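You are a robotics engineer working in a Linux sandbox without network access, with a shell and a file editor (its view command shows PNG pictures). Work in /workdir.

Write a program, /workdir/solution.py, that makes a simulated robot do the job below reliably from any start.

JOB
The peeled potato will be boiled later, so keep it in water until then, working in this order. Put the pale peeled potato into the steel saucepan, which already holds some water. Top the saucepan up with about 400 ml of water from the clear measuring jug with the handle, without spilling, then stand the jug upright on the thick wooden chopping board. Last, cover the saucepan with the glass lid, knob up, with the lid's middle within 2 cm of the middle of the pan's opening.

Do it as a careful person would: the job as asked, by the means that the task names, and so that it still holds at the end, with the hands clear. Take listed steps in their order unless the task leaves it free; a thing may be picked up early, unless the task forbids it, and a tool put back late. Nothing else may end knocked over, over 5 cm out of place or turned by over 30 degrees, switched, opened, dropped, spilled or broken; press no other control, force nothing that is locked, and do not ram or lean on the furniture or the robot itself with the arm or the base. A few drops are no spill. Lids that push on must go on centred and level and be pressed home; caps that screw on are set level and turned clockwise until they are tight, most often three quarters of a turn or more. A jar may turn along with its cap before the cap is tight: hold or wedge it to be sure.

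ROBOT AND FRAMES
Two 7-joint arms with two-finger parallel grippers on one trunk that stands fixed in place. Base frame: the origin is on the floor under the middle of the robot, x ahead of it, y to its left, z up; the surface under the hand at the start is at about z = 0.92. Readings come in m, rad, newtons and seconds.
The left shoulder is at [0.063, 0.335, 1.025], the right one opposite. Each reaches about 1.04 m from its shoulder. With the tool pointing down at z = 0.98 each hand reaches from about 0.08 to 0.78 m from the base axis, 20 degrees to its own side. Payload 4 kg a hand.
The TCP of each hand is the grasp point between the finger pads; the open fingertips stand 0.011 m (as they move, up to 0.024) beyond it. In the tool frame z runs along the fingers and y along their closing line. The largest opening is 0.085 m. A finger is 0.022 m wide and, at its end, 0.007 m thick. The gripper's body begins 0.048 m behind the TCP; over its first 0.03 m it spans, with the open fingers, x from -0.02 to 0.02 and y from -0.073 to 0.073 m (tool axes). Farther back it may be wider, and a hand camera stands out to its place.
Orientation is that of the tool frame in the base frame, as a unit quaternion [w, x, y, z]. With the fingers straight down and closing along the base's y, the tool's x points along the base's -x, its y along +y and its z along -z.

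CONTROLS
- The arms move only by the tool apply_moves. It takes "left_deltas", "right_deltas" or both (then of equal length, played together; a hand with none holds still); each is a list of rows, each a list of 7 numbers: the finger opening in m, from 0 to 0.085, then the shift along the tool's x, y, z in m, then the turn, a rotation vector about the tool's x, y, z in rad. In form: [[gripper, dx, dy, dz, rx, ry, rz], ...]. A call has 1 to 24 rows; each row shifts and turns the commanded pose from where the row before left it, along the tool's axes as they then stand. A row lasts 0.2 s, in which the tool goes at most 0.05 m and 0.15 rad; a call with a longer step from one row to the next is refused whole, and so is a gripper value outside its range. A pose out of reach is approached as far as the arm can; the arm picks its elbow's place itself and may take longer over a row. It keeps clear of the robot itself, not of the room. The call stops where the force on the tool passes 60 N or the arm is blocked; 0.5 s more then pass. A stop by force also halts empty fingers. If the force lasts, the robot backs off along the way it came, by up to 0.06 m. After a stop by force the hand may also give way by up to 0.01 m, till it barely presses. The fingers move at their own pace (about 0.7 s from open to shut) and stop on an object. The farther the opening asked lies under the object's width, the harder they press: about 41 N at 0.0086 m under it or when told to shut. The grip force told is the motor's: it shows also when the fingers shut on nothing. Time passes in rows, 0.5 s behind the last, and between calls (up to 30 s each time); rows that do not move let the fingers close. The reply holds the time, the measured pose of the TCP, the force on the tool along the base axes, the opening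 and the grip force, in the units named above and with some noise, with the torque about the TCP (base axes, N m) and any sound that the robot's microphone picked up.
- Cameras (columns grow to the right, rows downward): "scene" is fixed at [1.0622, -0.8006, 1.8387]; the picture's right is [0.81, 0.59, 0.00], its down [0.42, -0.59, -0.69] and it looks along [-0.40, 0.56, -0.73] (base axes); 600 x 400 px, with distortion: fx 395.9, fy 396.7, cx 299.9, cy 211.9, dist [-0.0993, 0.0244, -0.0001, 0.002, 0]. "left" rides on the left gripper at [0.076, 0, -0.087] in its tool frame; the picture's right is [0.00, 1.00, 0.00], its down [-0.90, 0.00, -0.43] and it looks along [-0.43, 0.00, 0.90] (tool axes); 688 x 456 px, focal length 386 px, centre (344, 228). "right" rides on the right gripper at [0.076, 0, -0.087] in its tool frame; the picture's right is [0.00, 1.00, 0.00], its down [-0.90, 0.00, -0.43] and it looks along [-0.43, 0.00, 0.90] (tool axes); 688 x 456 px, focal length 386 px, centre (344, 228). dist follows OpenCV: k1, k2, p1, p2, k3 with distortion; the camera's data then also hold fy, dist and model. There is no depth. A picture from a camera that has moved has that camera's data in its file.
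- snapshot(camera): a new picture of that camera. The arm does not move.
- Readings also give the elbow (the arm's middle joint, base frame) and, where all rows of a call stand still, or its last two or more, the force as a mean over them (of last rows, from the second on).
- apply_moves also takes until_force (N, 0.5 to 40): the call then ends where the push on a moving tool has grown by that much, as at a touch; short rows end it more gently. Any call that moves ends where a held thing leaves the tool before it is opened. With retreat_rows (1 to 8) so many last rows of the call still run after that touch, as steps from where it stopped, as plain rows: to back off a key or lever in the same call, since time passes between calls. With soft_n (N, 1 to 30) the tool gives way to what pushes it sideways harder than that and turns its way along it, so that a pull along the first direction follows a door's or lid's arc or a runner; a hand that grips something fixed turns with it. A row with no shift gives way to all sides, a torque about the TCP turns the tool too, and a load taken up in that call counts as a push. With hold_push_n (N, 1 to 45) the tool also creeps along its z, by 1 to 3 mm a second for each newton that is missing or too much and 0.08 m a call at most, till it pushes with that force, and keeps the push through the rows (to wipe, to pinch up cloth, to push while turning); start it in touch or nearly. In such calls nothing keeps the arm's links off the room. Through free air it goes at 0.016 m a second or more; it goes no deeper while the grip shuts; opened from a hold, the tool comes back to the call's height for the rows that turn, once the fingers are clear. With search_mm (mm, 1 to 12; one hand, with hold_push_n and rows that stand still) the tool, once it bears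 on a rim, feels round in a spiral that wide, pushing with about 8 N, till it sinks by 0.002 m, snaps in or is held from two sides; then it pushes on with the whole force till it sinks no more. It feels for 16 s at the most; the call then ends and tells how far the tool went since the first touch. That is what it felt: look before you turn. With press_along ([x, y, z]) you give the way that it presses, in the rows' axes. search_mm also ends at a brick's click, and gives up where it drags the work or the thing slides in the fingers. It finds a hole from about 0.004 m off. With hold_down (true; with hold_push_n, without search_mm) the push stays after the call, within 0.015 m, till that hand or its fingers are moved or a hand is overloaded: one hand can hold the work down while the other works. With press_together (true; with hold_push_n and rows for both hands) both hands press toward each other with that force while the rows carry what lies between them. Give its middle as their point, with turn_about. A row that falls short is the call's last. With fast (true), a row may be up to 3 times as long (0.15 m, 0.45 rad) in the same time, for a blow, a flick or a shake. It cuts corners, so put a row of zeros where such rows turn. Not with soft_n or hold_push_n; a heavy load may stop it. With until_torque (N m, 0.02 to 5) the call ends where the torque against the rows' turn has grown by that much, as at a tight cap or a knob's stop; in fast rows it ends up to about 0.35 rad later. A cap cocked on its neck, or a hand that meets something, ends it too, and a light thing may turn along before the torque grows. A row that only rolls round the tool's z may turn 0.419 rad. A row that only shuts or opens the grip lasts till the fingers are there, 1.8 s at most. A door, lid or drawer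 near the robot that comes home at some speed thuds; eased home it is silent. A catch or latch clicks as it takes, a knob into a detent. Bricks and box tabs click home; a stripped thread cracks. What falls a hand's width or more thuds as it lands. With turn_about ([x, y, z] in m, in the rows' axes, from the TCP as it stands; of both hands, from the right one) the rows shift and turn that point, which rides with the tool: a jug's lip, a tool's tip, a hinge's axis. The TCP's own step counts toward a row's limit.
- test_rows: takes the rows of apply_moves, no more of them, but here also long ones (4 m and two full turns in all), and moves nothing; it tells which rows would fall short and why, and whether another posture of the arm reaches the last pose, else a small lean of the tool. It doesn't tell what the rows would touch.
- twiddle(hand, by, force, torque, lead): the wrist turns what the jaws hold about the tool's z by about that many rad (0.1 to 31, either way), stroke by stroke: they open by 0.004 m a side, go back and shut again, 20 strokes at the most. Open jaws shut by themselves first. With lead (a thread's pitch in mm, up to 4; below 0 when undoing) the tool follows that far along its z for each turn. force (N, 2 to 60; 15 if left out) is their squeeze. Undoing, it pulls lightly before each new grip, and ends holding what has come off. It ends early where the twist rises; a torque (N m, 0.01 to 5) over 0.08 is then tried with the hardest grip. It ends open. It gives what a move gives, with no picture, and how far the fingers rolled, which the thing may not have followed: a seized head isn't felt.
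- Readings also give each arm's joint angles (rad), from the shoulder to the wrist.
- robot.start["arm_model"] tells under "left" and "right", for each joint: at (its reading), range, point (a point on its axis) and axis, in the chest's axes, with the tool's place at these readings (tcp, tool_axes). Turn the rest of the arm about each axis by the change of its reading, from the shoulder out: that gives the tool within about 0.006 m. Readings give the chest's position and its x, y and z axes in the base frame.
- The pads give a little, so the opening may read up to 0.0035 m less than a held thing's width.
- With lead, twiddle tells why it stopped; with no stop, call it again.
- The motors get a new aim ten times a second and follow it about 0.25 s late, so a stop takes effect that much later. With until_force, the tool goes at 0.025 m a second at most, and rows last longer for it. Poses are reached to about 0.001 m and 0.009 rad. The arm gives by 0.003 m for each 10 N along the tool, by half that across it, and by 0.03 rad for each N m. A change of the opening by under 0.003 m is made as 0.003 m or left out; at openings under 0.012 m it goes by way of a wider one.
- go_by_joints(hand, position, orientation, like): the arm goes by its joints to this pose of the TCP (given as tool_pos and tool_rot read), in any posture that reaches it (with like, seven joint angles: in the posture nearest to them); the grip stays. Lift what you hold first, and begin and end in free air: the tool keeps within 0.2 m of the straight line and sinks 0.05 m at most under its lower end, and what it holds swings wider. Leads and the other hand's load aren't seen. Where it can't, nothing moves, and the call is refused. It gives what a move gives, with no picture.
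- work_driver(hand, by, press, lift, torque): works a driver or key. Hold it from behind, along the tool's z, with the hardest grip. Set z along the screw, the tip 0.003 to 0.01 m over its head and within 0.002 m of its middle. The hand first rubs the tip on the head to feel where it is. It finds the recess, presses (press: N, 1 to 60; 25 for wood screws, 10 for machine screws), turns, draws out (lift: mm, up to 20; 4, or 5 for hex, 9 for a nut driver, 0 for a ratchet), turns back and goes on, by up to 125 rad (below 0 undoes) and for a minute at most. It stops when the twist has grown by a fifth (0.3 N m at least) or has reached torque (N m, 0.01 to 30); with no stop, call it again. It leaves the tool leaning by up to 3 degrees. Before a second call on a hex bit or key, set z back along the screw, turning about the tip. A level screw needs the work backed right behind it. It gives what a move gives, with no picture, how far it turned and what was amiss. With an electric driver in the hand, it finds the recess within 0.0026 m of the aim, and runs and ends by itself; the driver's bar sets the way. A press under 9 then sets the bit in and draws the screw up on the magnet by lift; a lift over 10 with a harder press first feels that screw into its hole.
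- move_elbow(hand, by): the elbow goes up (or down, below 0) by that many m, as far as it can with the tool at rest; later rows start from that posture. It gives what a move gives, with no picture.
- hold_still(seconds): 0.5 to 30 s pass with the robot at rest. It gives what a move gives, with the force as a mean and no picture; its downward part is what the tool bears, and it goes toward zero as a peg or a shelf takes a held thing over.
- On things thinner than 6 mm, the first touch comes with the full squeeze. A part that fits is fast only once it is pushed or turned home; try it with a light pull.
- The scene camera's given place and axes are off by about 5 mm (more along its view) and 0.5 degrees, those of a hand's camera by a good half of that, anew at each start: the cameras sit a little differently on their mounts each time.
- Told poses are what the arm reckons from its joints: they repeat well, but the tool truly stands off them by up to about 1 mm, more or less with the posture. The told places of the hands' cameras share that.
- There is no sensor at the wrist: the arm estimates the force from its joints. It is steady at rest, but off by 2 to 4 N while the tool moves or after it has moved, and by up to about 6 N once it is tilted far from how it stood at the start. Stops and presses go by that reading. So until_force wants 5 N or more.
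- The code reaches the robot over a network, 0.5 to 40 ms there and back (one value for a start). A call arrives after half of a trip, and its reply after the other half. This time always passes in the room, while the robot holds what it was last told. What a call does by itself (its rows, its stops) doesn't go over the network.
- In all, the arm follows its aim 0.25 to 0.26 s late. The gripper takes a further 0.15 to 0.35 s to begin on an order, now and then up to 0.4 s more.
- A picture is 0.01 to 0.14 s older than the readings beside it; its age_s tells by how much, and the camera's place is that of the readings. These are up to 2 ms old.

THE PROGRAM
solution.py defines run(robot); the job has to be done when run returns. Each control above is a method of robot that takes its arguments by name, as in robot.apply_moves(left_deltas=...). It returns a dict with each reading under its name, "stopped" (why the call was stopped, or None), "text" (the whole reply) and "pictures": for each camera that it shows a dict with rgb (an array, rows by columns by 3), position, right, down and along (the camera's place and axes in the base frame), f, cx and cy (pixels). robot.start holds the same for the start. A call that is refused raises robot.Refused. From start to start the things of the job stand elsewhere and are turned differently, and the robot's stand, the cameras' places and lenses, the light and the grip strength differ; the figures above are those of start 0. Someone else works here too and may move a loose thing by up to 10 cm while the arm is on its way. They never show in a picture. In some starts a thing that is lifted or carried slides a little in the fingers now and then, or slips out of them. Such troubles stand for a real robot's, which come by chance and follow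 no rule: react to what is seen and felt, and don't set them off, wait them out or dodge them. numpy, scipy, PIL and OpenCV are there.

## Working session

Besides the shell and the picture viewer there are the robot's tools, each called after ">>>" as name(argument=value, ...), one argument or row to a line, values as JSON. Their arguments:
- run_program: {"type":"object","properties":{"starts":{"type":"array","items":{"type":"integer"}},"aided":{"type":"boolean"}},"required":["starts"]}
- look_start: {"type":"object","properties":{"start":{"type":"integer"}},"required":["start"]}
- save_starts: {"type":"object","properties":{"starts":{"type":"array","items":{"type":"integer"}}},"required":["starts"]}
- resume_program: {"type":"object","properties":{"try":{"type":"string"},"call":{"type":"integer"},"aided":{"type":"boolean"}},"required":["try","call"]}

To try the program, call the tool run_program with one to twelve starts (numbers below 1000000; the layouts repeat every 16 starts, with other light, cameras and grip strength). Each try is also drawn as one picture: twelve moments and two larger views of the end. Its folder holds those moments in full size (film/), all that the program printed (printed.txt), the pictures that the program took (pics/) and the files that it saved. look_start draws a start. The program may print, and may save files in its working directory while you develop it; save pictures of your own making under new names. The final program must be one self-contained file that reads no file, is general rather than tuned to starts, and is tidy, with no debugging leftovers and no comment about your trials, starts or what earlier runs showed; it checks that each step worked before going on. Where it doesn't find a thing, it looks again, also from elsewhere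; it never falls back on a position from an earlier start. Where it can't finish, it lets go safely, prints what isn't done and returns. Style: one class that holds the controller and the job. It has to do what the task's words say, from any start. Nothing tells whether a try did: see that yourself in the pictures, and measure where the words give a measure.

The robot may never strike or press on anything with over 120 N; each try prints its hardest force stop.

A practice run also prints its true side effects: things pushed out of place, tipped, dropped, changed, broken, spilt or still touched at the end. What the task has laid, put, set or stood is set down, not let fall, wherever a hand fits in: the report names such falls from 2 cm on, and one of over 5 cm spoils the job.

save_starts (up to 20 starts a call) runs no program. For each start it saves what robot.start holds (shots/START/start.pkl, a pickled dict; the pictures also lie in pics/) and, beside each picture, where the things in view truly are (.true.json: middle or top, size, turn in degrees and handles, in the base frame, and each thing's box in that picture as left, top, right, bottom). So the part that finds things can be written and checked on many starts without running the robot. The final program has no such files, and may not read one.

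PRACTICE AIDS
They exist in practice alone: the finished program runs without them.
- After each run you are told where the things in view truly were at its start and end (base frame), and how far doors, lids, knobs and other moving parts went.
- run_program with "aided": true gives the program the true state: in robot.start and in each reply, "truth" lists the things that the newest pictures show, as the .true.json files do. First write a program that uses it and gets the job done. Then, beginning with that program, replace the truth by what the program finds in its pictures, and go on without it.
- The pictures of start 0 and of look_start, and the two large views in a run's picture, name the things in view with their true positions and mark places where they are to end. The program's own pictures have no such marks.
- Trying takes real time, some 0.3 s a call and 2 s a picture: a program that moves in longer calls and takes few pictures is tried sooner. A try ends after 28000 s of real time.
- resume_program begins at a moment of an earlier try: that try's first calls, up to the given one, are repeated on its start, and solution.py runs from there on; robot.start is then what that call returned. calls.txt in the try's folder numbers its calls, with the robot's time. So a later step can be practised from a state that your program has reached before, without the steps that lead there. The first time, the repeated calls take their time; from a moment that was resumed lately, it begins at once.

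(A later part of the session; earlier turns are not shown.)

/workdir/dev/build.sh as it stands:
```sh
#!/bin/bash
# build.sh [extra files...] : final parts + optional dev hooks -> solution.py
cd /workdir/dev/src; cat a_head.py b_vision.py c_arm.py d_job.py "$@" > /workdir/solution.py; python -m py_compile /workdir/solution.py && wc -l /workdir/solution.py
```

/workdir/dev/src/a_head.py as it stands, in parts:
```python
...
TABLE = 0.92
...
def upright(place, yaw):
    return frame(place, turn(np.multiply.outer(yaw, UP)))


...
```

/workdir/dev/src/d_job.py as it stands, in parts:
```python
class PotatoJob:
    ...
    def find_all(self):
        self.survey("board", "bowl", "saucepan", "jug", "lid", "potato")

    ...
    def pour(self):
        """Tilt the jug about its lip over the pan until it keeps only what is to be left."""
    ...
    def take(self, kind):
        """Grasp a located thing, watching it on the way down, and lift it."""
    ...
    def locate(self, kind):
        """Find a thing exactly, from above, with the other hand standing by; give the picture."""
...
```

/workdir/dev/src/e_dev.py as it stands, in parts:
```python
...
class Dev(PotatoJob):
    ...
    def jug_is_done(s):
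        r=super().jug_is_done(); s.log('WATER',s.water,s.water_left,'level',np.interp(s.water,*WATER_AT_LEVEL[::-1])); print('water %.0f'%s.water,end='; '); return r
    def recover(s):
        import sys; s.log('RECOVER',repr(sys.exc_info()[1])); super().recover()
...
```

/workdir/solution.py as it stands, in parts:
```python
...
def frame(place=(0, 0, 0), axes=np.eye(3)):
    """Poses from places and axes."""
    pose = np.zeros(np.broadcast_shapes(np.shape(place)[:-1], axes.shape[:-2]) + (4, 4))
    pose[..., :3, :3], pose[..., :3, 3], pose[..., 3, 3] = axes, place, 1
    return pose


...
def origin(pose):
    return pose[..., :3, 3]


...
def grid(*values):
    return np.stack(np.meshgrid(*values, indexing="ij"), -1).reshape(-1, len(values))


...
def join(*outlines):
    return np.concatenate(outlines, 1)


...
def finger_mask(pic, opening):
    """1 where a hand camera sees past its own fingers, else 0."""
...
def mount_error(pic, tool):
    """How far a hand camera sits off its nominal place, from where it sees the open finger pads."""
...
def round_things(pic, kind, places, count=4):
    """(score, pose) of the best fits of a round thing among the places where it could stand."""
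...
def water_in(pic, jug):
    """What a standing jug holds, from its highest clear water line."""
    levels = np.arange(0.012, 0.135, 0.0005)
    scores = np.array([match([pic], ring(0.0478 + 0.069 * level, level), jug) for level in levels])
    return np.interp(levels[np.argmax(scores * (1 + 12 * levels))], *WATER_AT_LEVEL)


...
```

```bash
cd /workdir; cat > dev/amounts.py <<'E'
"""python dev/amounts.py RUNPREFIX : jug levels before/after and the final tilt, from the pictures of each try"""
import sys, glob, json, os
sys.path.insert(0,'/workdir')
import solution as S, numpy as np, cv2
from numpy.linalg import inv, norm
from multiprocessing import Pool
def load(f):
    j=json.load(open(f)); rgb=cv2.imread(f[:-5]+'.png')[:,:,::-1].copy()
    R=np.column_stack([j['right'],j['down'],j['along']]); u,_,v=np.linalg.svd(R); R=u@v
    pose=S.frame(np.array(j['position']),R)
    return {**j,'rgb':rgb,'pose':pose}, pose@inv(S.CAMERA)
def one(d):
    cv2.setNumThreads(1)
    p0,t0=load(d+'/pics/000_right.json'); mount=S.frame(S.mount_error(p0,t0))@S.CAMERA
    out=[]; tilts=[]; crops=[]
    for f in sorted(glob.glob(d+'/pics/*_right.json'))[1:]:
        pic,tool=load(f); pic['pose']=tool@mount; pic['clear']=S.finger_mask(pic,0.085)
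        eye,al=S.origin(pic['pose']),pic['pose'][:3,2]
        t=eye+0.42*al
        for fl in (0.92,0.96):
            if abs(t[2]-fl)<0.012:
                pl=S.grid(t[0]+np.arange(-.05,.05,.004),t[1]+np.arange(-.05,.05,.004),fl)
                sc,P=max(S.round_things(pic,'jug',pl),key=lambda i:i[0])
                if sc>0.38:
                    out.append(f"{os.path.basename(f)[:3]}:{'board' if fl>.93 else 'table'} {S.water_in(pic,P):.0f}")
        tilts.append(np.degrees(np.arccos(-tool[2,2])))
    return f"{os.path.basename(d)}  "+'  '.join(out)+f"  max tool tilt {max(tilts):.0f}"
if __name__=='__main__':
    ds=[d for p in sys.argv[1:] for d in sorted(glob.glob(f'/workdir/runs/{p}_start*'))]
    with Pool(4) as P:
        for r in P.imap(one,ds): print(r,flush=True)
E
nproc; time python dev/amounts.py 019
```

```text
2
019_start208  075:table 517  084:table 512  137:board 62  max tool tilt 69
019_start209  046:table 512  055:table 512  094:table 521  102:table 517  152:board 65  max tool tilt 70
019_start210  046:table 512  055:table 512  110:board 62  max tool tilt 69
019_start211  048:table 563  056:table 559  111:board 127  max tool tilt 65
019_start212  048:table 540  056:table 535  091:table 535  099:table 535  152:board 100  max tool tilt 67
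019_start213  046:table 512  055:table 517  109:board 81  max tool tilt 69
019_start214  011:table 1105  046:table 531  055:table 535  109:board 92  max tool tilt 72
019_start215  046:table 494  056:table 498  113:board 42  max tool tilt 70
019_start216  049:table 494  058:table 503  113:board 62  max tool tilt 71
019_start217  046:table 503  055:table 498  089:table 503  097:table 503  151:board 62  max tool tilt 70
019_start218  046:table 526  055:table 531  110:board 85  max tool tilt 68
019_start219  046:table 477  055:table 477  110:board 31  max tool tilt 72
real	0m9.041s
user	0m15.856s
sys	0m1.257s
```

```bash
cd /workdir; cat > dev/ends.py <<'E'
import sys,glob,os
from PIL import Image, ImageDraw
ds=[d for p in sys.argv[1:] for d in sorted(glob.glob(f'/workdir/runs/{p}_start*'))]
W,H=480,300
im=Image.new('RGB',(4*W,((len(ds)+3)//4)*H))
for i,d in enumerate(ds):
    f=sorted(glob.glob(d+'/film/*.png'))[-1]
    a=Image.open(f).convert('RGB').crop((100,90,500,340)).resize((W,H),Image.LANCZOS)
    ImageDraw.Draw(a).text((4,4),os.path.basename(d),fill='red')
    im.paste(a,(i%4*W,i//4*H))
im.save('/tmp/v/ends.png')
E
python dev/ends.py 019
```

```text
(no output)
```

View /tmp/v/ends.png

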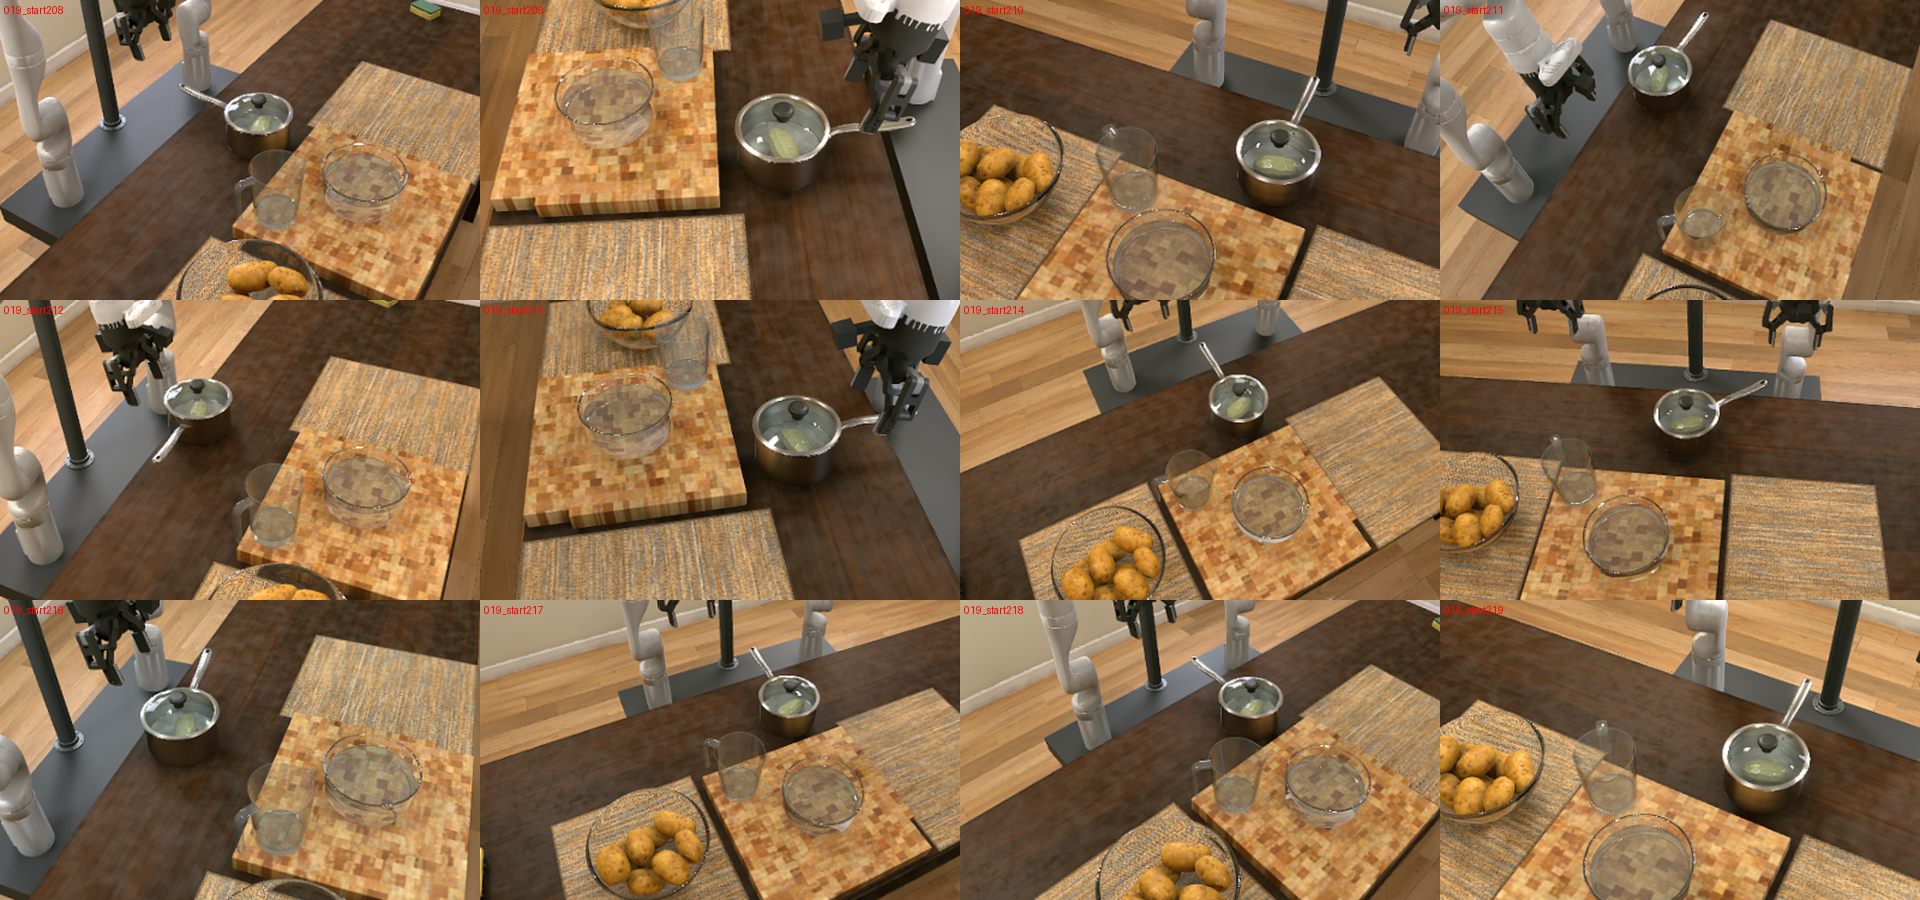

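```bash
cd /workdir; cat > dev/lids.py <<'E'
import sys, glob, json, os
sys.path.insert(0,'/workdir'); sys.path.insert(0,'/workdir/dev')
import solution as S, numpy as np, cv2
from amounts import load
for d in sys.argv[1:]:
    p0,t0=load(d+'/pics/000_left.json'); mount=S.frame(S.mount_error(p0,t0))@S.CAMERA
    fs=sorted(glob.glob(d+'/pics/*_left.json'))
    print(d)
    for f in fs[-16:]:
        pic,tool=load(f); pic['pose']=tool@mount; pic['clear']=S.finger_mask(pic,0.085)
        t=S.origin(tool)
        if t[1]<0.12: continue
        pl=S.grid(t[0]+np.arange(-.2,.2,.004),t[1]+np.arange(-.2,.2,.004),0.92)
        r=S.round_things(pic,'lid',pl)
        if not r: continue
        sc,P=max(r,key=lambda i:i[0])
        print('  ',os.path.basename(f)[:3],'tool',t.round(3),'lid %.2f'%sc,S.origin(P).round(3))
E
python dev/lids.py runs/019_start{209,210,217,218,219}; cat dev/src/x3*; ls dev/src
```

```text
runs/019_start209
   154 tool [0.313 0.296 1.149] lid 0.70 [0.343 0.293 0.92 ]
   158 tool [0.312 0.298 1.149] lid 0.71 [0.343 0.293 0.92 ]
   160 tool [0.318 0.297 1.087] lid 0.74 [0.343 0.293 0.92 ]
   162 tool [0.333 0.295 1.015] lid 0.71 [0.343 0.293 0.92 ]
   166 tool [0.34  0.294 0.981] lid 0.68 [0.343 0.294 0.92 ]
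   169 tool [0.34  0.293 1.006] lid 0.21 [0.349 0.295 0.92 ]
   177 tool [0.313 0.297 1.149] lid 0.70 [0.342 0.295 0.92 ]
   181 tool [0.311 0.299 1.149] lid 0.70 [0.343 0.295 0.92 ]
   183 tool [0.317 0.298 1.087] lid 0.73 [0.342 0.295 0.92 ]
   185 tool [0.332 0.296 1.015] lid 0.72 [0.342 0.296 0.92 ]
   189 tool [0.339 0.296 0.981] lid 0.70 [0.342 0.296 0.92 ]
   192 tool [0.339 0.296 1.005] lid 0.20 [0.348 0.298 0.92 ]
runs/019_start210
   099 tool [0.552 0.268 1.264] lid 0.15 [0.508 0.063 0.92 ]
   112 tool [0.299 0.258 1.15 ] lid 0.69 [0.328 0.25  0.92 ]
   117 tool [0.299 0.26  1.148] lid 0.69 [0.328 0.249 0.92 ]
   119 tool [0.304 0.257 1.088] lid 0.73 [0.328 0.249 0.92 ]
   121 tool [0.318 0.252 1.015] lid 0.69 [0.343 0.195 0.92 ]
   127 tool [0.298 0.258 1.15 ] lid 0.68 [0.343 0.195 0.92 ]
   129 tool [0.316 0.21  1.149] lid 0.69 [0.343 0.195 0.92 ]
   134 tool [0.315 0.209 1.149] lid 0.70 [0.344 0.195 0.92 ]
   136 tool [0.321 0.207 1.089] lid 0.73 [0.343 0.195 0.92 ]
   138 tool [0.335 0.199 1.014] lid 0.73 [0.343 0.195 0.92 ]
   141 tool [0.342 0.197 0.98 ] lid 0.68 [0.343 0.195 0.92 ]
   146 tool [0.342 0.197 1.066] lid 0.24 [0.268 0.272 0.92 ]
runs/019_start217
   158 tool [0.33  0.335 1.149] lid 0.67 [0.361 0.335 0.92 ]
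   160 tool [0.336 0.337 1.088] lid 0.71 [0.361 0.336 0.92 ]
   162 tool [0.35  0.335 1.014] lid 0.60 [0.388 0.276 0.92 ]
   168 tool [0.331 0.336 1.149] lid 0.63 [0.394 0.262 0.92 ]
   170 tool [0.364 0.268 1.149] lid 0.66 [0.394 0.262 0.92 ]
   174 tool [0.366 0.268 1.149] lid 0.68 [0.394 0.262 0.92 ]
   176 tool [0.37  0.268 1.087] lid 0.71 [0.394 0.262 0.92 ]
   178 tool [0.385 0.264 1.014] lid 0.68 [0.394 0.262 0.92 ]
   182 tool [0.391 0.262 0.98 ] lid 0.69 [0.394 0.262 0.92 ]
   191 tool [0.344 0.273 1.146] lid 0.67 [0.394 0.261 0.92 ]
   195 tool [0.364 0.268 1.149] lid 0.67 [0.394 0.261 0.92 ]
   197 tool [0.394 0.262 1.091] lid 0.74 [0.394 0.261 0.92 ]
   199 tool [0.394 0.262 1.015] lid 0.74 [0.394 0.261 0.92 ]
   202 tool [0.394 0.261 0.98 ] lid 0.73 [0.394 0.261 0.92 ]
   206 tool [0.394 0.262 1.006] lid 0.20 [0.371 0.263 0.92 ]
runs/019_start218
   074 tool [0.415 0.324 1.266] lid 0.70 [0.378 0.265 0.92 ]
   078 tool [0.415 0.324 1.266] lid 0.69 [0.378 0.265 0.92 ]
   097 tool [0.551 0.218 1.264] lid 0.14 [0.668 0.039 0.92 ]
   100 tool [0.551 0.218 1.264] lid 0.15 [0.503 0.018 0.92 ]
   112 tool [0.346 0.273 1.149] lid 0.71 [0.379 0.264 0.92 ]
   117 tool [0.347 0.272 1.149] lid 0.72 [0.379 0.264 0.92 ]
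   119 tool [0.353 0.27  1.088] lid 0.74 [0.379 0.264 0.92 ]
   121 tool [0.369 0.266 1.015] lid 0.63 [0.363 0.34  0.92 ]
   127 tool [0.348 0.271 1.149] lid 0.72 [0.361 0.349 0.92 ]
   129 tool [0.329 0.348 1.149] lid 0.73 [0.359 0.349 0.92 ]
   134 tool [0.327 0.348 1.15 ] lid 0.73 [0.36  0.349 0.92 ]
   136 tool [0.333 0.348 1.087] lid 0.75 [0.36  0.348 0.92 ]
   138 tool [0.35  0.348 1.015] lid 0.72 [0.36  0.348 0.92 ]
   141 tool [0.358 0.348 0.981] lid 0.64 [0.361 0.348 0.92 ]
   145 tool [0.358 0.349 1.006] lid 0.21 [0.354 0.347 0.92 ]
runs/019_start219
   073 tool [0.392 0.326 1.268] lid 0.65 [0.357 0.219 0.92 ]
   077 tool [0.392 0.326 1.268] lid 0.64 [0.357 0.219 0.92 ]
   096 tool [0.546 0.214 1.263] lid 0.13 [0.726 0.194 0.92 ]
   099 tool [0.546 0.214 1.263] lid 0.14 [0.458 0.011 0.92 ]
   112 tool [0.328 0.229 1.15 ] lid 0.73 [0.356 0.217 0.92 ]
   117 tool [0.327 0.229 1.149] lid 0.73 [0.356 0.218 0.92 ]
   119 tool [0.333 0.227 1.088] lid 0.76 [0.356 0.218 0.92 ]
   121 tool [0.347 0.221 1.015] lid 0.74 [0.361 0.281 0.92 ]
   127 tool [0.328 0.228 1.149] lid 0.74 [0.362 0.312 0.92 ]
   129 tool [0.331 0.315 1.149] lid 0.72 [0.362 0.313 0.92 ]
   134 tool [0.331 0.315 1.149] lid 0.72 [0.362 0.313 0.92 ]
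   136 tool [0.337 0.316 1.088] lid 0.76 [0.363 0.313 0.92 ]
   138 tool [0.352 0.314 1.014] lid 0.76 [0.363 0.314 0.92 ]
   141 tool [0.36  0.314 0.98 ] lid 0.68 [0.363 0.314 0.92 ]
   145 tool [0.36  0.314 1.006] lid 0.21 [0.348 0.309 0.92 ]

class Cal(Dev):
    def confirm(s,hand,kind,tol):
        if kind=='saucepan': return s.known[kind]
        return super().confirm(hand,kind,tol)
    def run(s):
        s.find_all(); s.jug_is_done()
        y=s.truth['measuring jug']['yaw']; s.water_left=max(s.water-{64:100,140:100,-39:250,124:250,-93:999,-11:999}[int(round(y))],0)
        s.known['saucepan']=upright([0.45,-0.27,TABLE],np.pi/2)
        for i in range(3):
            try: s.locate('jug'); s.take('jug'); s.pour(); break
            except RuntimeError as e: print(e); s.recover()
        del s.known['saucepan']; s.known['saucepan']=upright([0.45,0.0,TABLE],np.pi/2)
        s.recover(); s.jug_is_done(); print('aim left %.0f'%s.water_left)
TILT_FOR_WATER=([0,10]+TILT_FOR_WATER[0][1:],np.r_[rad([92,80]),TILT_FOR_WATER[1][1:]])
def run(robot): Cal(robot).run()
a_head.py
b_vision.py
c_arm.py
d_job.py
e_dev.py
x1.py
x2.py
x3.py
x4.py
```

```bash
cd /workdir/dev; cat > src/x5.py <<'E'

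class Cal(Dev):
    def confirm(s,hand,kind,tol):
        if kind=='saucepan': return s.known[kind]
        return super().confirm(hand,kind,tol)
    def run(s):
        s.find_all(); s.jug_is_done()
        real=s.known['saucepan']
        s.known['saucepan']=upright([0.45,-0.27,TABLE],np.pi/2)
        for i in range(4):
            try: s.locate('jug'); s.take('jug'); s.pour(); break
            except RuntimeError as e: print(e); s.recover()
        s.known['saucepan']=real
        s.recover(); s.jug_is_done(); print('aim left %.0f'%s.water_left)
def run(robot): Cal(robot).run()
E
./build.sh e_dev.py x5.py
```

```text
1090 /workdir/solution.py
```

>>> run_program(
  starts=[208,211,215,216,218,219],
  aided=true,
)

```text
start 208: the program ran to its end; ended at 116 s after 52 calls; force stops 0; side effects: spilled 386 ml or g; spilled 8 ml, which were soaked up; something was spilt; picture: runs/020_start208/film.png
truly, at the start (base frame, m): peeled potato middle [0.74, 0.019, 0.982], turned -71.0 degrees; saucepan middle [0.437, -0.02, 0.969], turned 180.0 degrees; measuring jug middle [0.429, -0.452, 0.992], turned -21.0 degrees; chopping board middle [0.859, -0.128, 0.94], turned -90.0 degrees; saucepan lid middle [0.405, 0.335, 0.949], turned 148.0 degrees
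truly, at the end (base frame, m): peeled potato middle [0.74, 0.019, 0.982], turned -71.0 degrees; saucepan middle [0.437, -0.02, 0.969], turned 180.0 degrees; measuring jug middle [0.429, -0.453, 0.992], turned -25.0 degrees; chopping board middle [0.859, -0.128, 0.94], turned -90.0 degrees; saucepan lid middle [0.405, 0.335, 0.949], turned 148.0 degrees
water 517; water 85; aim left 117

start 211: the program ran to its end; ended at 111 s after 51 calls; force stops 0; side effects: spilled 369 ml or g; spilled 22 ml, which were soaked up; something was spilt; picture: runs/020_start211/film.png
truly, at the start (base frame, m): peeled potato middle [0.69, 0.019, 0.982], turned -71.0 degrees; saucepan middle [0.371, 0.171, 0.969], turned 84.0 degrees; measuring jug middle [0.368, -0.288, 0.992], turned 26.0 degrees; chopping board middle [0.809, -0.128, 0.94], turned -90.0 degrees; saucepan lid middle [0.354, 0.469, 0.949], turned -93.0 degrees
truly, at the end (base frame, m): peeled potato middle [0.69, 0.019, 0.982], turned -71.0 degrees; saucepan middle [0.371, 0.171, 0.969], turned 84.0 degrees; measuring jug middle [0.369, -0.287, 0.992], turned 24.0 degrees; chopping board middle [0.809, -0.128, 0.94], turned -90.0 degrees; saucepan lid middle [0.354, 0.469, 0.949], turned -93.0 degrees
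water 563; water 115; aim left 163

start 215: the program ran to its end; ended at 118 s after 53 calls; force stops 0; side effects: spilled 342 ml or g; spilled 17 ml, which were soaked up; something was spilt; picture: runs/020_start215/film.png
truly, at the start (base frame, m): peeled potato middle [0.64, 0.069, 0.982], turned -71.0 degrees; saucepan middle [0.327, 0.091, 0.969], turned 122.0 degrees; measuring jug middle [0.362, -0.348, 0.992], turned -11.0 degrees; chopping board middle [0.759, -0.078, 0.94], turned -90.0 degrees; saucepan lid middle [0.327, 0.531, 0.949], turned 102.0 degrees
truly, at the end (base frame, m): peeled potato middle [0.64, 0.069, 0.982], turned -71.0 degrees; saucepan middle [0.327, 0.091, 0.969], turned 122.0 degrees; measuring jug middle [0.368, -0.355, 0.992], turned -14.0 degrees; chopping board middle [0.759, -0.078, 0.94], turned -90.0 degrees; saucepan lid middle [0.327, 0.531, 0.949], turned 102.0 degrees; potato middle [0.675, -0.416, 0.992], turned -134.0 degrees
water 498; water 92; aim left 98

start 216: the program ran to its end; ended at 107 s after 53 calls; force stops 0; side effects: spilled 362 ml or g; spilled 22 ml, which were soaked up; something was spilt; picture: runs/020_start216/film.png
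truly, at the start (base frame, m): peeled potato middle [0.69, 0.019, 0.982], turned -71.0 degrees; saucepan middle [0.35, 0.025, 0.969], turned 97.0 degrees; measuring jug middle [0.439, -0.432, 0.992], turned 140.0 degrees; chopping board middle [0.809, -0.128, 0.94], turned -90.0 degrees; saucepan lid middle [0.368, 0.499, 0.949], turned 160.0 degrees
truly, at the end (base frame, m): peeled potato middle [0.69, 0.019, 0.982], turned -71.0 degrees; saucepan middle [0.35, 0.025, 0.969], turned 97.0 degrees; measuring jug middle [0.44, -0.431, 0.992], turned 137.0 degrees; chopping board middle [0.809, -0.128, 0.94], turned -90.0 degrees; saucepan lid middle [0.368, 0.499, 0.949], turned 160.0 degrees; potato middle [0.725, -0.466, 0.992], turned -134.0 degrees; potato middle [0.711, -0.539, 0.954], turned -85.0 degrees; potato middle [0.747, -0.556, 1.003], turned 2.0 degrees; large glass bowl middle [0.758, -0.534, 0.979], turned -90.0 degrees; potato middle [0.798, -0.455, 1.008], turned 5.0 degrees
water 503; water 85; aim left 103

start 218: the program ran to its end; ended at 124 s after 54 calls; force stops 0; side effects: spilled 372 ml or g; spilled 16 ml, which were soaked up; something was spilt; picture: runs/020_start218/film.png
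truly, at the start (base frame, m): peeled potato middle [0.69, 0.019, 0.982], turned -71.0 degrees; saucepan middle [0.387, -0.02, 0.969], turned 180.0 degrees; measuring jug middle [0.398, -0.413, 0.992], turned -48.0 degrees; chopping board middle [0.809, -0.128, 0.94], turned -90.0 degrees; saucepan lid middle [0.38, 0.262, 0.949], turned 116.0 degrees
truly, at the end (base frame, m): peeled potato middle [0.69, 0.019, 0.982], turned -71.0 degrees; saucepan middle [0.387, -0.02, 0.969], turned 180.0 degrees; measuring jug middle [0.398, -0.414, 0.992], turned -51.0 degrees; chopping board middle [0.809, -0.128, 0.94], turned -90.0 degrees; saucepan lid middle [0.38, 0.262, 0.949], turned 116.0 degrees; potato middle [0.725, -0.466, 0.992], turned -134.0 degrees
water 531; water 96; aim left 131

start 219: the program ran to its end; ended at 104 s after 51 calls; force stops 0; side effects: spilled 371 ml or g; spilled 32 ml, which were soaked up; something was spilt; picture: runs/020_start219/film.png
truly, at the start (base frame, m): peeled potato middle [0.64, 0.019, 0.982], turned -71.0 degrees; saucepan middle [0.337, -0.02, 0.969], turned 180.0 degrees; measuring jug middle [0.325, -0.266, 0.992], turned 124.0 degrees; chopping board middle [0.759, -0.128, 0.94], turned -90.0 degrees; saucepan lid middle [0.356, 0.22, 0.949], turned -75.0 degrees
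truly, at the end (base frame, m): peeled potato middle [0.64, 0.019, 0.982], turned -71.0 degrees; saucepan middle [0.337, -0.02, 0.969], turned 180.0 degrees; measuring jug middle [0.325, -0.264, 0.992], turned 122.0 degrees; chopping board middle [0.759, -0.128, 0.94], turned -90.0 degrees; saucepan lid middle [0.356, 0.22, 0.949], turned -75.0 degrees
water 477; water 27; aim left 77
```

```bash
cd /workdir/dev; ./build.sh; cmp /workdir/solution.py final_v1.py && echo restored
```

```text
1005 /workdir/solution.py
restored
```

```bash
cd /workdir; for s in 215 208 216 219; do echo == $s; grep -E "grip|WATER|RECOVER" runs/020_start$s/log.txt | cut -c1-230; done; grep -E "move right" runs/020_start215/log.txt | cut -c1-200
```

```text
== 215
  16.6 WATER 498.2876712328772 98.28767123287719 level 0.07100000000000006
  41.5 p010 grip jug True score 0.47 slide [1.1, 0.0, 6.9] rot [0.0, 1.7, 2.1] [0.3452, -0.3457, 1.0349] yaw -14.3 tilt 2.0 | true [0.348, -0.3452] foot 1.035 yaw -15.0 tilt 1 w 0.004
  55.0 p011 grip jug True score 0.47 slide [0.2, 0.0, 7.5] rot [0.0, 1.8, 1.4] [0.3814, -0.3907, 1.0428] yaw -119.2 tilt 0.5 | true [0.3802, -0.3904] foot 1.044 yaw -120.0 tilt 1 w 0.004
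  60.6 p012 grip jug True score 0.41 slide [0.6, 0.0, 6.8] rot [0.0, 1.7, 1.4] [0.4982, -0.4503, 1.0109] yaw -74.8 tilt 39.8 | true [0.4845, -0.4009] foot 0.966 yaw -76.0 tilt 41 w 0.004
  64.4 p013 grip jug True score 0.35 slide [1.1, 0.0, 6.5] rot [0.0, 1.7, 1.8] [0.4993, -0.4613, 1.0219] yaw -75.4 tilt 50.1 | true [0.4835, -0.4009] foot 0.968 yaw -76.0 tilt 51 w 0.004
  67.7 p014 grip jug True score 0.37 slide [0.7, 0.0, 4.6] rot [0.0, 1.3, 0.6] [0.5034, -0.4625, 1.038] yaw -73.8 tilt 57.7 | true [0.4857, -0.3969] foot 0.977 yaw -77.0 tilt 58 w 0.004
  70.8 p015 grip jug True score 0.37 slide [1.4, 0.0, 5.0] rot [0.0, 1.0, 1.9] [0.5034, -0.4654, 1.052] yaw -76.1 tilt 65.1 | true [0.4845, -0.3927] foot 0.985 yaw -80.0 tilt 65 w 0.004
  74.0 p016 grip jug True score 0.42 slide [4.2, 0.3, 9.7] rot [0.2, 3.5, 5.8] [0.4997, -0.4691, 1.0671] yaw -80.3 tilt 70.9 | true [0.4832, -0.3905] foot 0.996 yaw -87.0 tilt 70 w 0.0032
  88.5 p017 grip jug True score 0.42 slide [3.9, 0.3, 10.5] rot [0.2, 3.7, 5.5] [0.379, -0.3902, 1.0364] yaw -119.4 tilt 0.4 | true [0.3792, -0.3904] foot 1.039 yaw -120.0 tilt 1 w 0.0032
  88.5 RECOVER None
 118.1 WATER 92.30769230769238 98.28767123287719 level 0.021500000000000012
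== 208
  16.8 WATER 516.7910447761199 116.79104477611986 level 0.07300000000000005
  37.0 p010 grip jug True score 0.41 slide [-2.9, 0.1, 0.6] rot [-0.0, 1.5, -2.8] [0.4127, -0.4479, 0.9736] yaw -19.6 tilt 1.4 | true [0.4155, -0.4468] foot 0.973 yaw -21.0 tilt 0 w 0.0048
  53.5 p011 grip jug True score 0.44 slide [-2.6, 0.0, 1.6] rot [-0.0, 1.5, -1.9] [0.3809, -0.3909, 1.0407] yaw -120.9 tilt 0.2 | true [0.3805, -0.3906] foot 1.039 yaw -121.0 tilt 2 w 0.0048
  59.1 p012 grip jug True score 0.41 slide [-2.8, 0.1, 1.6] rot [-0.0, 1.4, -2.4] [0.4974, -0.4512, 1.0102] yaw -75.1 tilt 39.1 | true [0.4835, -0.4039] foot 0.965 yaw -76.0 tilt 40 w 0.0048
  62.8 p013 grip jug True score 0.37 slide [-3.4, 0.1, 1.7] rot [-0.0, 1.4, -3.0] [0.4997, -0.4613, 1.0207] yaw -74.6 tilt 49.5 | true [0.4845, -0.4019] foot 0.967 yaw -76.0 tilt 50 w 0.0048
  66.1 p014 grip jug True score 0.43 slide [-2.1, 0.0, 0.2] rot [-0.0, 1.3, -2.3] [0.5016, -0.4629, 1.0357] yaw -75.7 tilt 56.4 | true [0.4847, -0.3979] foot 0.975 yaw -77.0 tilt 57 w 0.0048
  69.3 p015 grip jug True score 0.38 slide [-3.6, 0.1, 3.1] rot [-0.0, 1.6, -2.6] [0.504, -0.4679, 1.0472] yaw -75.1 tilt 63.5 | true [0.4847, -0.3949] foot 0.984 yaw -77.0 tilt 64 w 0.0048
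  72.6 p016 grip jug True score 0.40 slide [-2.2, 0.0, 1.5] rot [-0.0, 1.5, -1.9] [0.5008, -0.4636, 1.0676] yaw -75.5 tilt 71.0 | true [0.4807, -0.3859] foot 1.0 yaw -77.0 tilt 72 w 0.0048
  86.0 p017 grip jug True score 0.38 slide [-3.6, 0.1, 1.6] rot [-0.0, 1.5, -2.8] [0.3812, -0.3901, 1.0366] yaw -118.9 tilt 0.2 | true [0.3802, -0.3904] foot 1.036 yaw -120.0 tilt 1 w 0.0048
  86.0 RECOVER None
 116.3 WATER 84.61538461538468 116.79104477611986 level 0.02050000000000001
== 216
  20.6 WATER 502.79850746268704 102.79850746268704 level 0.07150000000000005
  41.2 p010 grip jug True score 0.42 slide [-2.7, 0.1, -0.6] rot [-0.0, 0.8, -3.3] [0.4515, -0.4403, 1.0072] yaw 141.5 tilt 0.6 | true [0.4501, -0.4403] foot 1.006 yaw 140.0 tilt 0 w 0.0053
  49.6 p011 grip jug True score 0.39 slide [-0.8, 0.0, 5.4] rot [0.0, 1.0, 0.2] [0.3809, -0.3924, 1.0358] yaw -123.6 tilt 0.2 | true [0.3801, -0.393] foot 1.037 yaw -124.0 tilt 1 w 0.0048
  56.9 p012 grip jug True score 0.46 slide [-1.1, 0.0, 6.0] rot [-0.0, 1.0, -0.1] [0.4973, -0.4536, 1.0104] yaw -75.0 tilt 39.8 | true [0.4835, -0.4039] foot 0.966 yaw -76.0 tilt 40 w 0.0048
  60.8 p013 grip jug True score 0.39 slide [0.1, 0.0, 4.3] rot [0.0, 0.8, 0.4] [0.5004, -0.4584, 1.0232] yaw -75.2 tilt 50.0 | true [0.4842, -0.399] foot 0.969 yaw -75.0 tilt 51 w 0.0048
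  63.9 p014 grip jug True score 0.38 slide [-1.0, 0.0, 5.6] rot [-0.0, 0.9, -0.2] [0.5034, -0.466, 1.0351] yaw -74.8 tilt 57.0 | true [0.4845, -0.3989] foot 0.976 yaw -76.0 tilt 58 w 0.0048
  67.1 p015 grip jug True score 0.38 slide [-0.2, 0.0, 2.2] rot [-0.0, 0.5, -0.6] [0.5018, -0.4614, 1.0516] yaw -74.1 tilt 64.9 | true [0.4825, -0.3909] foot 0.986 yaw -76.0 tilt 65 w 0.0048
  70.3 p016 grip jug True score 0.40 slide [0.8, 0.0, 3.6] rot [0.0, 1.8, 1.5] [0.4993, -0.4661, 1.0682] yaw -77.7 tilt 71.1 | true [0.482, -0.3896] foot 0.999 yaw -82.0 tilt 71 w 0.0045
  84.4 p017 grip jug True score 0.42 slide [0.4, 0.0, 5.0] rot [0.0, 2.0, 2.0] [0.3794, -0.3903, 1.0351] yaw -120.4 tilt 0.6 | true [0.3795, -0.3916] foot 1.037 yaw -121.0 tilt 0 w 0.0045
  84.4 RECOVER None
 106.7 WATER 84.61538461538468 102.79850746268704 level 0.02050000000000001
== 219
  17.0 WATER 476.88356164383606 76.88356164383606 level 0.06850000000000006
  39.7 p010 grip jug True score 0.38 slide [-1.4, 0.0, 4.2] rot [-0.0, 1.3, -0.7] [0.334, -0.278, 1.0387] yaw 125.4 tilt 1.1 | true [0.3331, -0.277] foot 1.042 yaw 124.0 tilt 0 w 0.0044
  47.4 p011 grip jug True score 0.41 slide [-1.2, 0.0, 5.0] rot [-0.0, 1.2, -0.2] [0.3802, -0.3916, 1.0412] yaw -120.9 tilt 0.6 | true [0.3797, -0.3917] foot 1.043 yaw -122.0 tilt 2 w 0.0044
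  53.1 p012 grip jug True score 0.42 slide [-0.8, 0.0, 2.3] rot [-0.0, 1.3, -1.1] [0.4973, -0.4497, 1.0143] yaw -74.0 tilt 40.6 | true [0.4845, -0.4009] foot 0.968 yaw -76.0 tilt 42 w 0.0044
  57.2 p013 grip jug True score 0.39 slide [-0.5, 0.0, 2.1] rot [-0.0, 1.1, -0.9] [0.5016, -0.4607, 1.0241] yaw -75.0 tilt 51.0 | true [0.486, -0.4008] foot 0.968 yaw -78.0 tilt 52 w 0.0044
  60.8 p014 grip jug True score 0.32 slide [-0.3, 0.0, 2.0] rot [-0.0, 0.9, -0.7] [0.5022, -0.4648, 1.0391] yaw -75.0 tilt 59.1 | true [0.485, -0.3968] foot 0.978 yaw -78.0 tilt 60 w 0.0044
  64.0 p015 grip jug True score 0.36 slide [-0.3, 0.0, 2.8] rot [-0.0, 1.4, -0.3] [0.5029, -0.4661, 1.0565] yaw -75.6 tilt 66.6 | true [0.4842, -0.3918] foot 0.991 yaw -79.0 tilt 68 w 0.0044
  67.3 p016 grip jug True score 0.31 slide [-0.9, 0.0, 5.9] rot [0.0, 1.2, 0.4] [0.5038, -0.466, 1.0783] yaw -75.6 tilt 75.1 | true [0.4822, -0.3828] foot 1.01 yaw -79.0 tilt 76 w 0.0044
  80.9 p017 grip jug True score 0.47 slide [-1.4, 0.0, 4.1] rot [-0.0, 1.3, -0.6] [0.381, -0.3893, 1.039] yaw -118.6 tilt 0.2 | true [0.3802, -0.3904] foot 1.041 yaw -120.0 tilt 1 w 0.0044
  80.9 RECOVER None
 104.3 WATER 26.923076923076934 76.88356164383606 level 0.013000000000000001
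   7.6    move right [0.544, -0.18, 1.305] miss 0.0010 0.006 room 0.70/0.14 q [0.6, 0.06, 0.14, 1.18, 0.28, 1.29, -0.45] w 0.0851 
   9.5    move right [0.409, -0.269, 1.317] miss 0.0015 0.009 room 0.13/0.13 q [0.45, 0.01, 0.24, 0.99, 0.06, 1.87, -0.2] w 0.0851 
  16.6    move right [0.317, -0.345, 1.229] miss 0.0005 0.007 room 0.55/0.13 q [0.49, -0.46, 0.22, 1.67, 0.22, 1.49, -0.27] w 0.0851 
  19.2    move right [0.316, -0.344, 1.229] miss 0.0003 0.004 room 0.55/0.54 q [0.48, -0.46, 0.21, 1.68, 0.23, 1.48, -0.28] w 0.0851 
  24.1    move right [0.388, -0.395, 1.154] miss 0.0006 0.007 room 0.32/0.32 q [0.02, 0.08, 0.29, 1.43, -0.06, 1.69, -2.2] w 0.0851 
  25.6    move right [0.385, -0.392, 1.109] miss 0.0008 0.004 room 0.34/0.32 q [0.03, 0.08, 0.29, 1.58, -0.06, 1.54, -2.22] w 0.0851 
  31.1    move right [0.382, -0.389, 1.034] miss 0.0003 0.004 room 0.34/0.34 q [0.02, 0.11, 0.28, 1.79, -0.07, 1.31, -2.21] w 0.0355 
  41.5    move right [0.382, -0.389, 1.155] miss 0.0009 0.006 room 0.31/0.31 q [0.03, 0.07, 0.28, 1.44, -0.07, 1.7, -2.23] w 0.004 
  55.0    move right [0.328, -0.41, 1.164] miss 0.0011 0.009 room 0.35/0.23 q [0.13, -0.16, 0.35, 1.62, 0.04, 1.59, 2.18] w 0.004 
  60.6    move right [0.452, -0.417, 1.132] miss 0.0008 0.006 room 0.32/0.31 q [0.38, 0.06, 0.12, 1.73, 0.67, 1.32, 2.34] w 0.004 
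  64.4    move right [0.449, -0.408, 1.133] miss 0.0008 0.008 room 0.43/0.32 q [0.47, 0.1, 0.06, 1.8, 0.85, 1.4, 2.12] w 0.004 
  67.7    move right [0.448, -0.398, 1.138] miss 0.0010 0.006 room 0.49/0.42 q [0.53, 0.14, 0.02, 1.85, 0.96, 1.46, 1.99] w 0.004 
  70.8    move right [0.445, -0.388, 1.141] miss 0.0006 0.003 room 0.44/0.44 q [0.65, 0.2, 0.06, 1.89, 1.03, 1.54, 1.86] w 0.004 
  74.0    move right [0.442, -0.377, 1.149] miss 0.0008 0.003 room 0.34/0.34 q [0.7, 0.26, 0.04, 1.91, 1.09, 1.63, 1.78] w 0.0032 
  76.9    move right [0.443, -0.373, 1.153] miss 0.0007 0.004 room 0.35/0.35 q [0.71, 0.25, 0.03, 1.92, 1.11, 1.63, 1.84] w 0.0032 
  88.5    move right [0.328, -0.413, 1.162] miss 0.0009 0.008 room 0.32/0.28 q [0.16, -0.17, 0.36, 1.64, 0.08, 1.57, 2.23] w 0.0032 
 101.6    move right [0.386, -0.387, 1.069] miss 0.0008 0.003 room 0.42/0.32 q [0.02, 0.06, 0.31, 1.73, -0.12, 1.38, -2.08] w 0.0032 
 105.5    move right [0.385, -0.388, 1.043] miss 0.0183 0.003 room 0.42/0.42 q [0.01, 0.08, 0.31, 1.8, -0.13, 1.3, -2.06] w 0.0032 
 108.8    move right [0.384, -0.399, 1.149] miss 0.0005 0.000 room 0.37/0.37 q [-0.0, 0.05, 0.32, 1.49, -0.11, 1.64, -2.08] w 0.0348 
 115.8    move right [0.411, -0.269, 1.315] miss 0.0011 0.008 room 0.13/0.13 q [0.26, 0.02, 0.04, 0.98, 0.07, 1.87, -0.2] w 0.0851 
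 118.1    move right [0.317, -0.344, 1.229] miss 0.0008 0.008 room 0.55/0.12 q [0.22, -0.44, 0.13, 1.67, 0.1, 1.46, -0.12] w 0.0851 
```

>>> run_program(
  starts=[220,221,222,223,224,225,226,227,228,229,230,231],
)

```text
start 220: the program ran to its end; ended at 209 s after 119 calls; force stops 0; side effects: none; picture: runs/021_start220/film.png
truly, at the start (base frame, m): peeled potato middle [0.64, 0.019, 0.982], turned -71.0 degrees; saucepan middle [0.337, -0.02, 0.969], turned 180.0 degrees; measuring jug middle [0.392, -0.393, 0.992], turned -93.0 degrees; chopping board middle [0.759, -0.128, 0.94], turned -90.0 degrees; saucepan lid middle [0.371, 0.362, 0.949], turned 92.0 degrees
truly, at the end (base frame, m): saucepan middle [0.337, -0.02, 0.969], turned 180.0 degrees; measuring jug middle [0.609, -0.281, 1.032], turned -121.0 degrees; chopping board middle [0.759, -0.128, 0.94], turned -90.0 degrees; saucepan lid middle [0.419, -0.021, 1.036], turned 42.0 degrees
Done.

start 221: the program ran to its end; ended at 220 s after 121 calls; force stops 0; side effects: none; picture: runs/021_start221/film.png
truly, at the start (base frame, m): peeled potato middle [0.69, 0.019, 0.982], turned -71.0 degrees; saucepan middle [0.401, -0.137, 0.969], turned -96.0 degrees; measuring jug middle [0.322, -0.442, 0.992], turned 95.0 degrees; chopping board middle [0.809, -0.128, 0.94], turned -90.0 degrees; saucepan lid middle [0.369, 0.454, 0.949], turned -165.0 degrees
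truly, at the end (base frame, m): saucepan middle [0.401, -0.137, 0.969], turned -96.0 degrees; measuring jug middle [0.654, -0.283, 1.032], turned -123.0 degrees; chopping board middle [0.809, -0.128, 0.94], turned -90.0 degrees; saucepan lid middle [0.409, -0.054, 1.035], turned 125.0 degrees
Done.

start 222: the program ran to its end; ended at 210 s after 118 calls; force stops 0; side effects: none; picture: runs/021_start222/film.png
truly, at the start (base frame, m): peeled potato middle [0.74, 0.019, 0.982], turned -71.0 degrees; saucepan middle [0.437, -0.02, 0.969], turned 180.0 degrees; measuring jug middle [0.402, -0.206, 0.992], turned -168.0 degrees; chopping board middle [0.859, -0.128, 0.94], turned -90.0 degrees; saucepan lid middle [0.377, 0.472, 0.949], turned 95.0 degrees
truly, at the end (base frame, m): saucepan middle [0.437, -0.02, 0.969], turned 180.0 degrees; measuring jug middle [0.71, -0.282, 1.032], turned -122.0 degrees; chopping board middle [0.859, -0.128, 0.94], turned -90.0 degrees; saucepan lid middle [0.519, -0.021, 1.036], turned 33.0 degrees
Done.

start 223: the program ran to its end; ended at 210 s after 119 calls; force stops 0; side effects: none; picture: runs/021_start223/film.png
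truly, at the start (base frame, m): peeled potato middle [0.69, 0.019, 0.982], turned -71.0 degrees; saucepan middle [0.387, -0.02, 0.969], turned 180.0 degrees; measuring jug middle [0.379, -0.24, 0.992], turned -82.0 degrees; chopping board middle [0.809, -0.128, 0.94], turned -90.0 degrees; saucepan lid middle [0.344, 0.329, 0.949], turned 1.0 degrees
truly, at the end (base frame, m): saucepan middle [0.387, -0.02, 0.969], turned 180.0 degrees; measuring jug middle [0.659, -0.283, 1.032], turned -123.0 degrees; chopping board middle [0.809, -0.128, 0.94], turned -90.0 degrees; saucepan lid middle [0.47, -0.019, 1.035], turned -39.0 degrees
Done.

start 224: the program ran to its end; ended at 217 s after 119 calls; force stops 0; side effects: none; picture: runs/021_start224/film.png
truly, at the start (base frame, m): peeled potato middle [0.74, 0.019, 0.982], turned -71.0 degrees; saucepan middle [0.437, -0.02, 0.969], turned 180.0 degrees; measuring jug middle [0.429, -0.452, 0.992], turned -21.0 degrees; chopping board middle [0.86, -0.128, 0.94], turned -90.0 degrees; saucepan lid middle [0.405, 0.335, 0.949], turned 148.0 degrees
truly, at the end (base frame, m): saucepan middle [0.437, -0.02, 0.969], turned 180.0 degrees; measuring jug middle [0.712, -0.281, 1.032], turned -122.0 degrees; chopping board middle [0.86, -0.128, 0.94], turned -90.0 degrees; saucepan lid middle [0.52, -0.02, 1.035], turned 109.0 degrees
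truly, parts that move: cloth drawer slides from 0 (shut) to 350 (open) mm: 0 at the start, 0 to 0 on the way, 0 at the end; food box drawer slides from 0 (shut) to 350 (open) mm: 0 at the start, 0 to 0 on the way, 0 at the end
Done.

start 225: the program ran to its end; ended at 216 s after 121 calls; force stops 0; side effects: none; picture: runs/021_start225/film.png
truly, at the start (base frame, m): peeled potato middle [0.69, 0.069, 0.982], turned -71.0 degrees; saucepan middle [0.387, 0.03, 0.969], turned 180.0 degrees; measuring jug middle [0.413, -0.283, 0.992], turned -39.0 degrees; chopping board middle [0.809, -0.078, 0.94], turned -90.0 degrees; saucepan lid middle [0.343, 0.293, 0.949], turned -46.0 degrees
truly, at the end (base frame, m): saucepan middle [0.387, 0.03, 0.969], turned 180.0 degrees; measuring jug middle [0.654, -0.239, 1.032], turned -142.0 degrees; chopping board middle [0.809, -0.078, 0.94], turned -90.0 degrees; saucepan lid middle [0.47, 0.029, 1.035], turned -74.0 degrees
Done.

start 226: the program ran to its end; ended at 221 s after 134 calls; force stops 0; side effects: none; picture: runs/021_start226/film.png
truly, at the start (base frame, m): peeled potato middle [0.69, 0.069, 0.982], turned -71.0 degrees; saucepan middle [0.387, 0.03, 0.969], turned 180.0 degrees; measuring jug middle [0.419, -0.319, 0.992], turned 64.0 degrees; chopping board middle [0.809, -0.078, 0.94], turned -90.0 degrees; saucepan lid middle [0.327, 0.25, 0.949], turned -7.0 degrees
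truly, at the end (base frame, m): saucepan middle [0.387, 0.03, 0.969], turned 180.0 degrees; measuring jug middle [0.659, -0.243, 1.032], turned -122.0 degrees; chopping board middle [0.809, -0.078, 0.94], turned -90.0 degrees; saucepan lid middle [0.469, 0.031, 1.035], turned -34.0 degrees
Trouble (cover the saucepan): the lid is not seen where it was
Done.

start 227: the program ran to its end; ended at 214 s after 122 calls; force stops 0; side effects: none; picture: runs/021_start227/film.png
truly, at the start (base frame, m): peeled potato middle [0.69, 0.019, 0.982], turned -71.0 degrees; saucepan middle [0.371, 0.171, 0.969], turned 84.0 degrees; measuring jug middle [0.368, -0.288, 0.992], turned 26.0 degrees; chopping board middle [0.809, -0.128, 0.94], turned -90.0 degrees; saucepan lid middle [0.354, 0.469, 0.949], turned -93.0 degrees
truly, at the end (base frame, m): saucepan middle [0.371, 0.171, 0.969], turned 84.0 degrees; measuring jug middle [0.654, -0.279, 1.032], turned -142.0 degrees; chopping board middle [0.809, -0.128, 0.94], turned -90.0 degrees; saucepan lid middle [0.362, 0.088, 1.036], turned -157.0 degrees
Done.

start 228: the program ran to its end; ended at 214 s after 122 calls; force stops 0; side effects: none; picture: runs/021_start228/film.png
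truly, at the start (base frame, m): peeled potato middle [0.69, 0.069, 0.982], turned -71.0 degrees; saucepan middle [0.326, 0.002, 0.969], turned -86.0 degrees; measuring jug middle [0.327, -0.388, 0.992], turned 102.0 degrees; chopping board middle [0.809, -0.078, 0.94], turned -90.0 degrees; saucepan lid middle [0.372, 0.386, 0.949], turned -64.0 degrees
truly, at the end (base frame, m): saucepan middle [0.326, 0.002, 0.969], turned -86.0 degrees; measuring jug middle [0.656, -0.243, 1.032], turned -122.0 degrees; chopping board middle [0.809, -0.078, 0.94], turned -90.0 degrees; saucepan lid middle [0.321, 0.085, 1.035], turned -118.0 degrees
Done.

start 229: the program ran to its end; ended at 230 s after 133 calls; force stops 0; side effects: none; picture: runs/021_start229/film.png
truly, at the start (base frame, m): peeled potato middle [0.64, 0.019, 0.982], turned -71.0 degrees; saucepan middle [0.337, -0.02, 0.969], turned 180.0 degrees; measuring jug middle [0.379, -0.238, 0.992], turned -94.0 degrees; chopping board middle [0.759, -0.128, 0.94], turned -90.0 degrees; saucepan lid middle [0.386, 0.33, 0.949], turned 92.0 degrees
truly, at the end (base frame, m): saucepan middle [0.337, -0.02, 0.969], turned 180.0 degrees; measuring jug middle [0.606, -0.279, 1.032], turned -141.0 degrees; chopping board middle [0.759, -0.128, 0.94], turned -90.0 degrees; saucepan lid middle [0.419, -0.021, 1.036], turned 53.0 degrees
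Trouble (cover the saucepan): the lid is not seen where it was
Done.

start 230: the program ran to its end; ended at 209 s after 120 calls; force stops 0; side effects: none; picture: runs/021_start230/film.png
truly, at the start (base frame, m): peeled potato middle [0.74, -0.031, 0.982], turned -71.0 degrees; saucepan middle [0.437, -0.07, 0.969], turned 180.0 degrees; measuring jug middle [0.42, -0.323, 0.992], turned -84.0 degrees; chopping board middle [0.859, -0.178, 0.94], turned -90.0 degrees; saucepan lid middle [0.454, 0.32, 0.949], turned 159.0 degrees
truly, at the end (base frame, m): saucepan middle [0.437, -0.07, 0.969], turned 180.0 degrees; measuring jug middle [0.704, -0.331, 1.032], turned -120.0 degrees; chopping board middle [0.859, -0.178, 0.94], turned -90.0 degrees; saucepan lid middle [0.521, -0.069, 1.035], turned 120.0 degrees
Done.

start 231: the program ran to its end; ended at 213 s after 120 calls; force stops 0; side effects: none; picture: runs/021_start231/film.png
truly, at the start (base frame, m): peeled potato middle [0.64, 0.069, 0.982], turned -71.0 degrees; saucepan middle [0.327, 0.091, 0.969], turned 122.0 degrees; measuring jug middle [0.362, -0.348, 0.992], turned -11.0 degrees; chopping board middle [0.759, -0.078, 0.94], turned -90.0 degrees; saucepan lid middle [0.327, 0.531, 0.949], turned 102.0 degrees
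truly, at the end (base frame, m): saucepan middle [0.327, 0.091, 0.969], turned 122.0 degrees; measuring jug middle [0.611, -0.241, 1.032], turned -121.0 degrees; chopping board middle [0.759, -0.078, 0.94], turned -90.0 degrees; saucepan lid middle [0.373, 0.021, 1.036], turned 20.0 degrees; potato middle [0.675, -0.416, 0.992], turned -134.0 degrees
Done.
```

```bash
cd /workdir; python dev/amounts.py 021; python dev/ends.py 021
```

```text
021_start220  055:table 554  max tool tilt 67
021_start221  047:table 577  056:table 587  112:board 135  max tool tilt 64
021_start222  047:table 477  053:table 1110  056:table 481  109:board 46  max tool tilt 72
021_start223  047:table 549  056:table 554  110:board 112  max tool tilt 68
021_start224  047:table 498  056:table 494  110:board 58  max tool tilt 70
021_start225  046:table 577  055:table 573  111:board 77  max tool tilt 64
021_start226  046:table 498  055:table 498  110:board 62  max tool tilt 70
021_start227  049:table 563  058:table 559  113:board 135  max tool tilt 65
021_start228  049:table 507  058:table 507  113:board 85  max tool tilt 70
021_start229  046:table 549  055:table 549  109:board 112  max tool tilt 66
021_start230  046:table 568  055:table 573  110:board 135  max tool tilt 65
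021_start231  047:table 568  055:table 568  109:board 123  max tool tilt 65
```

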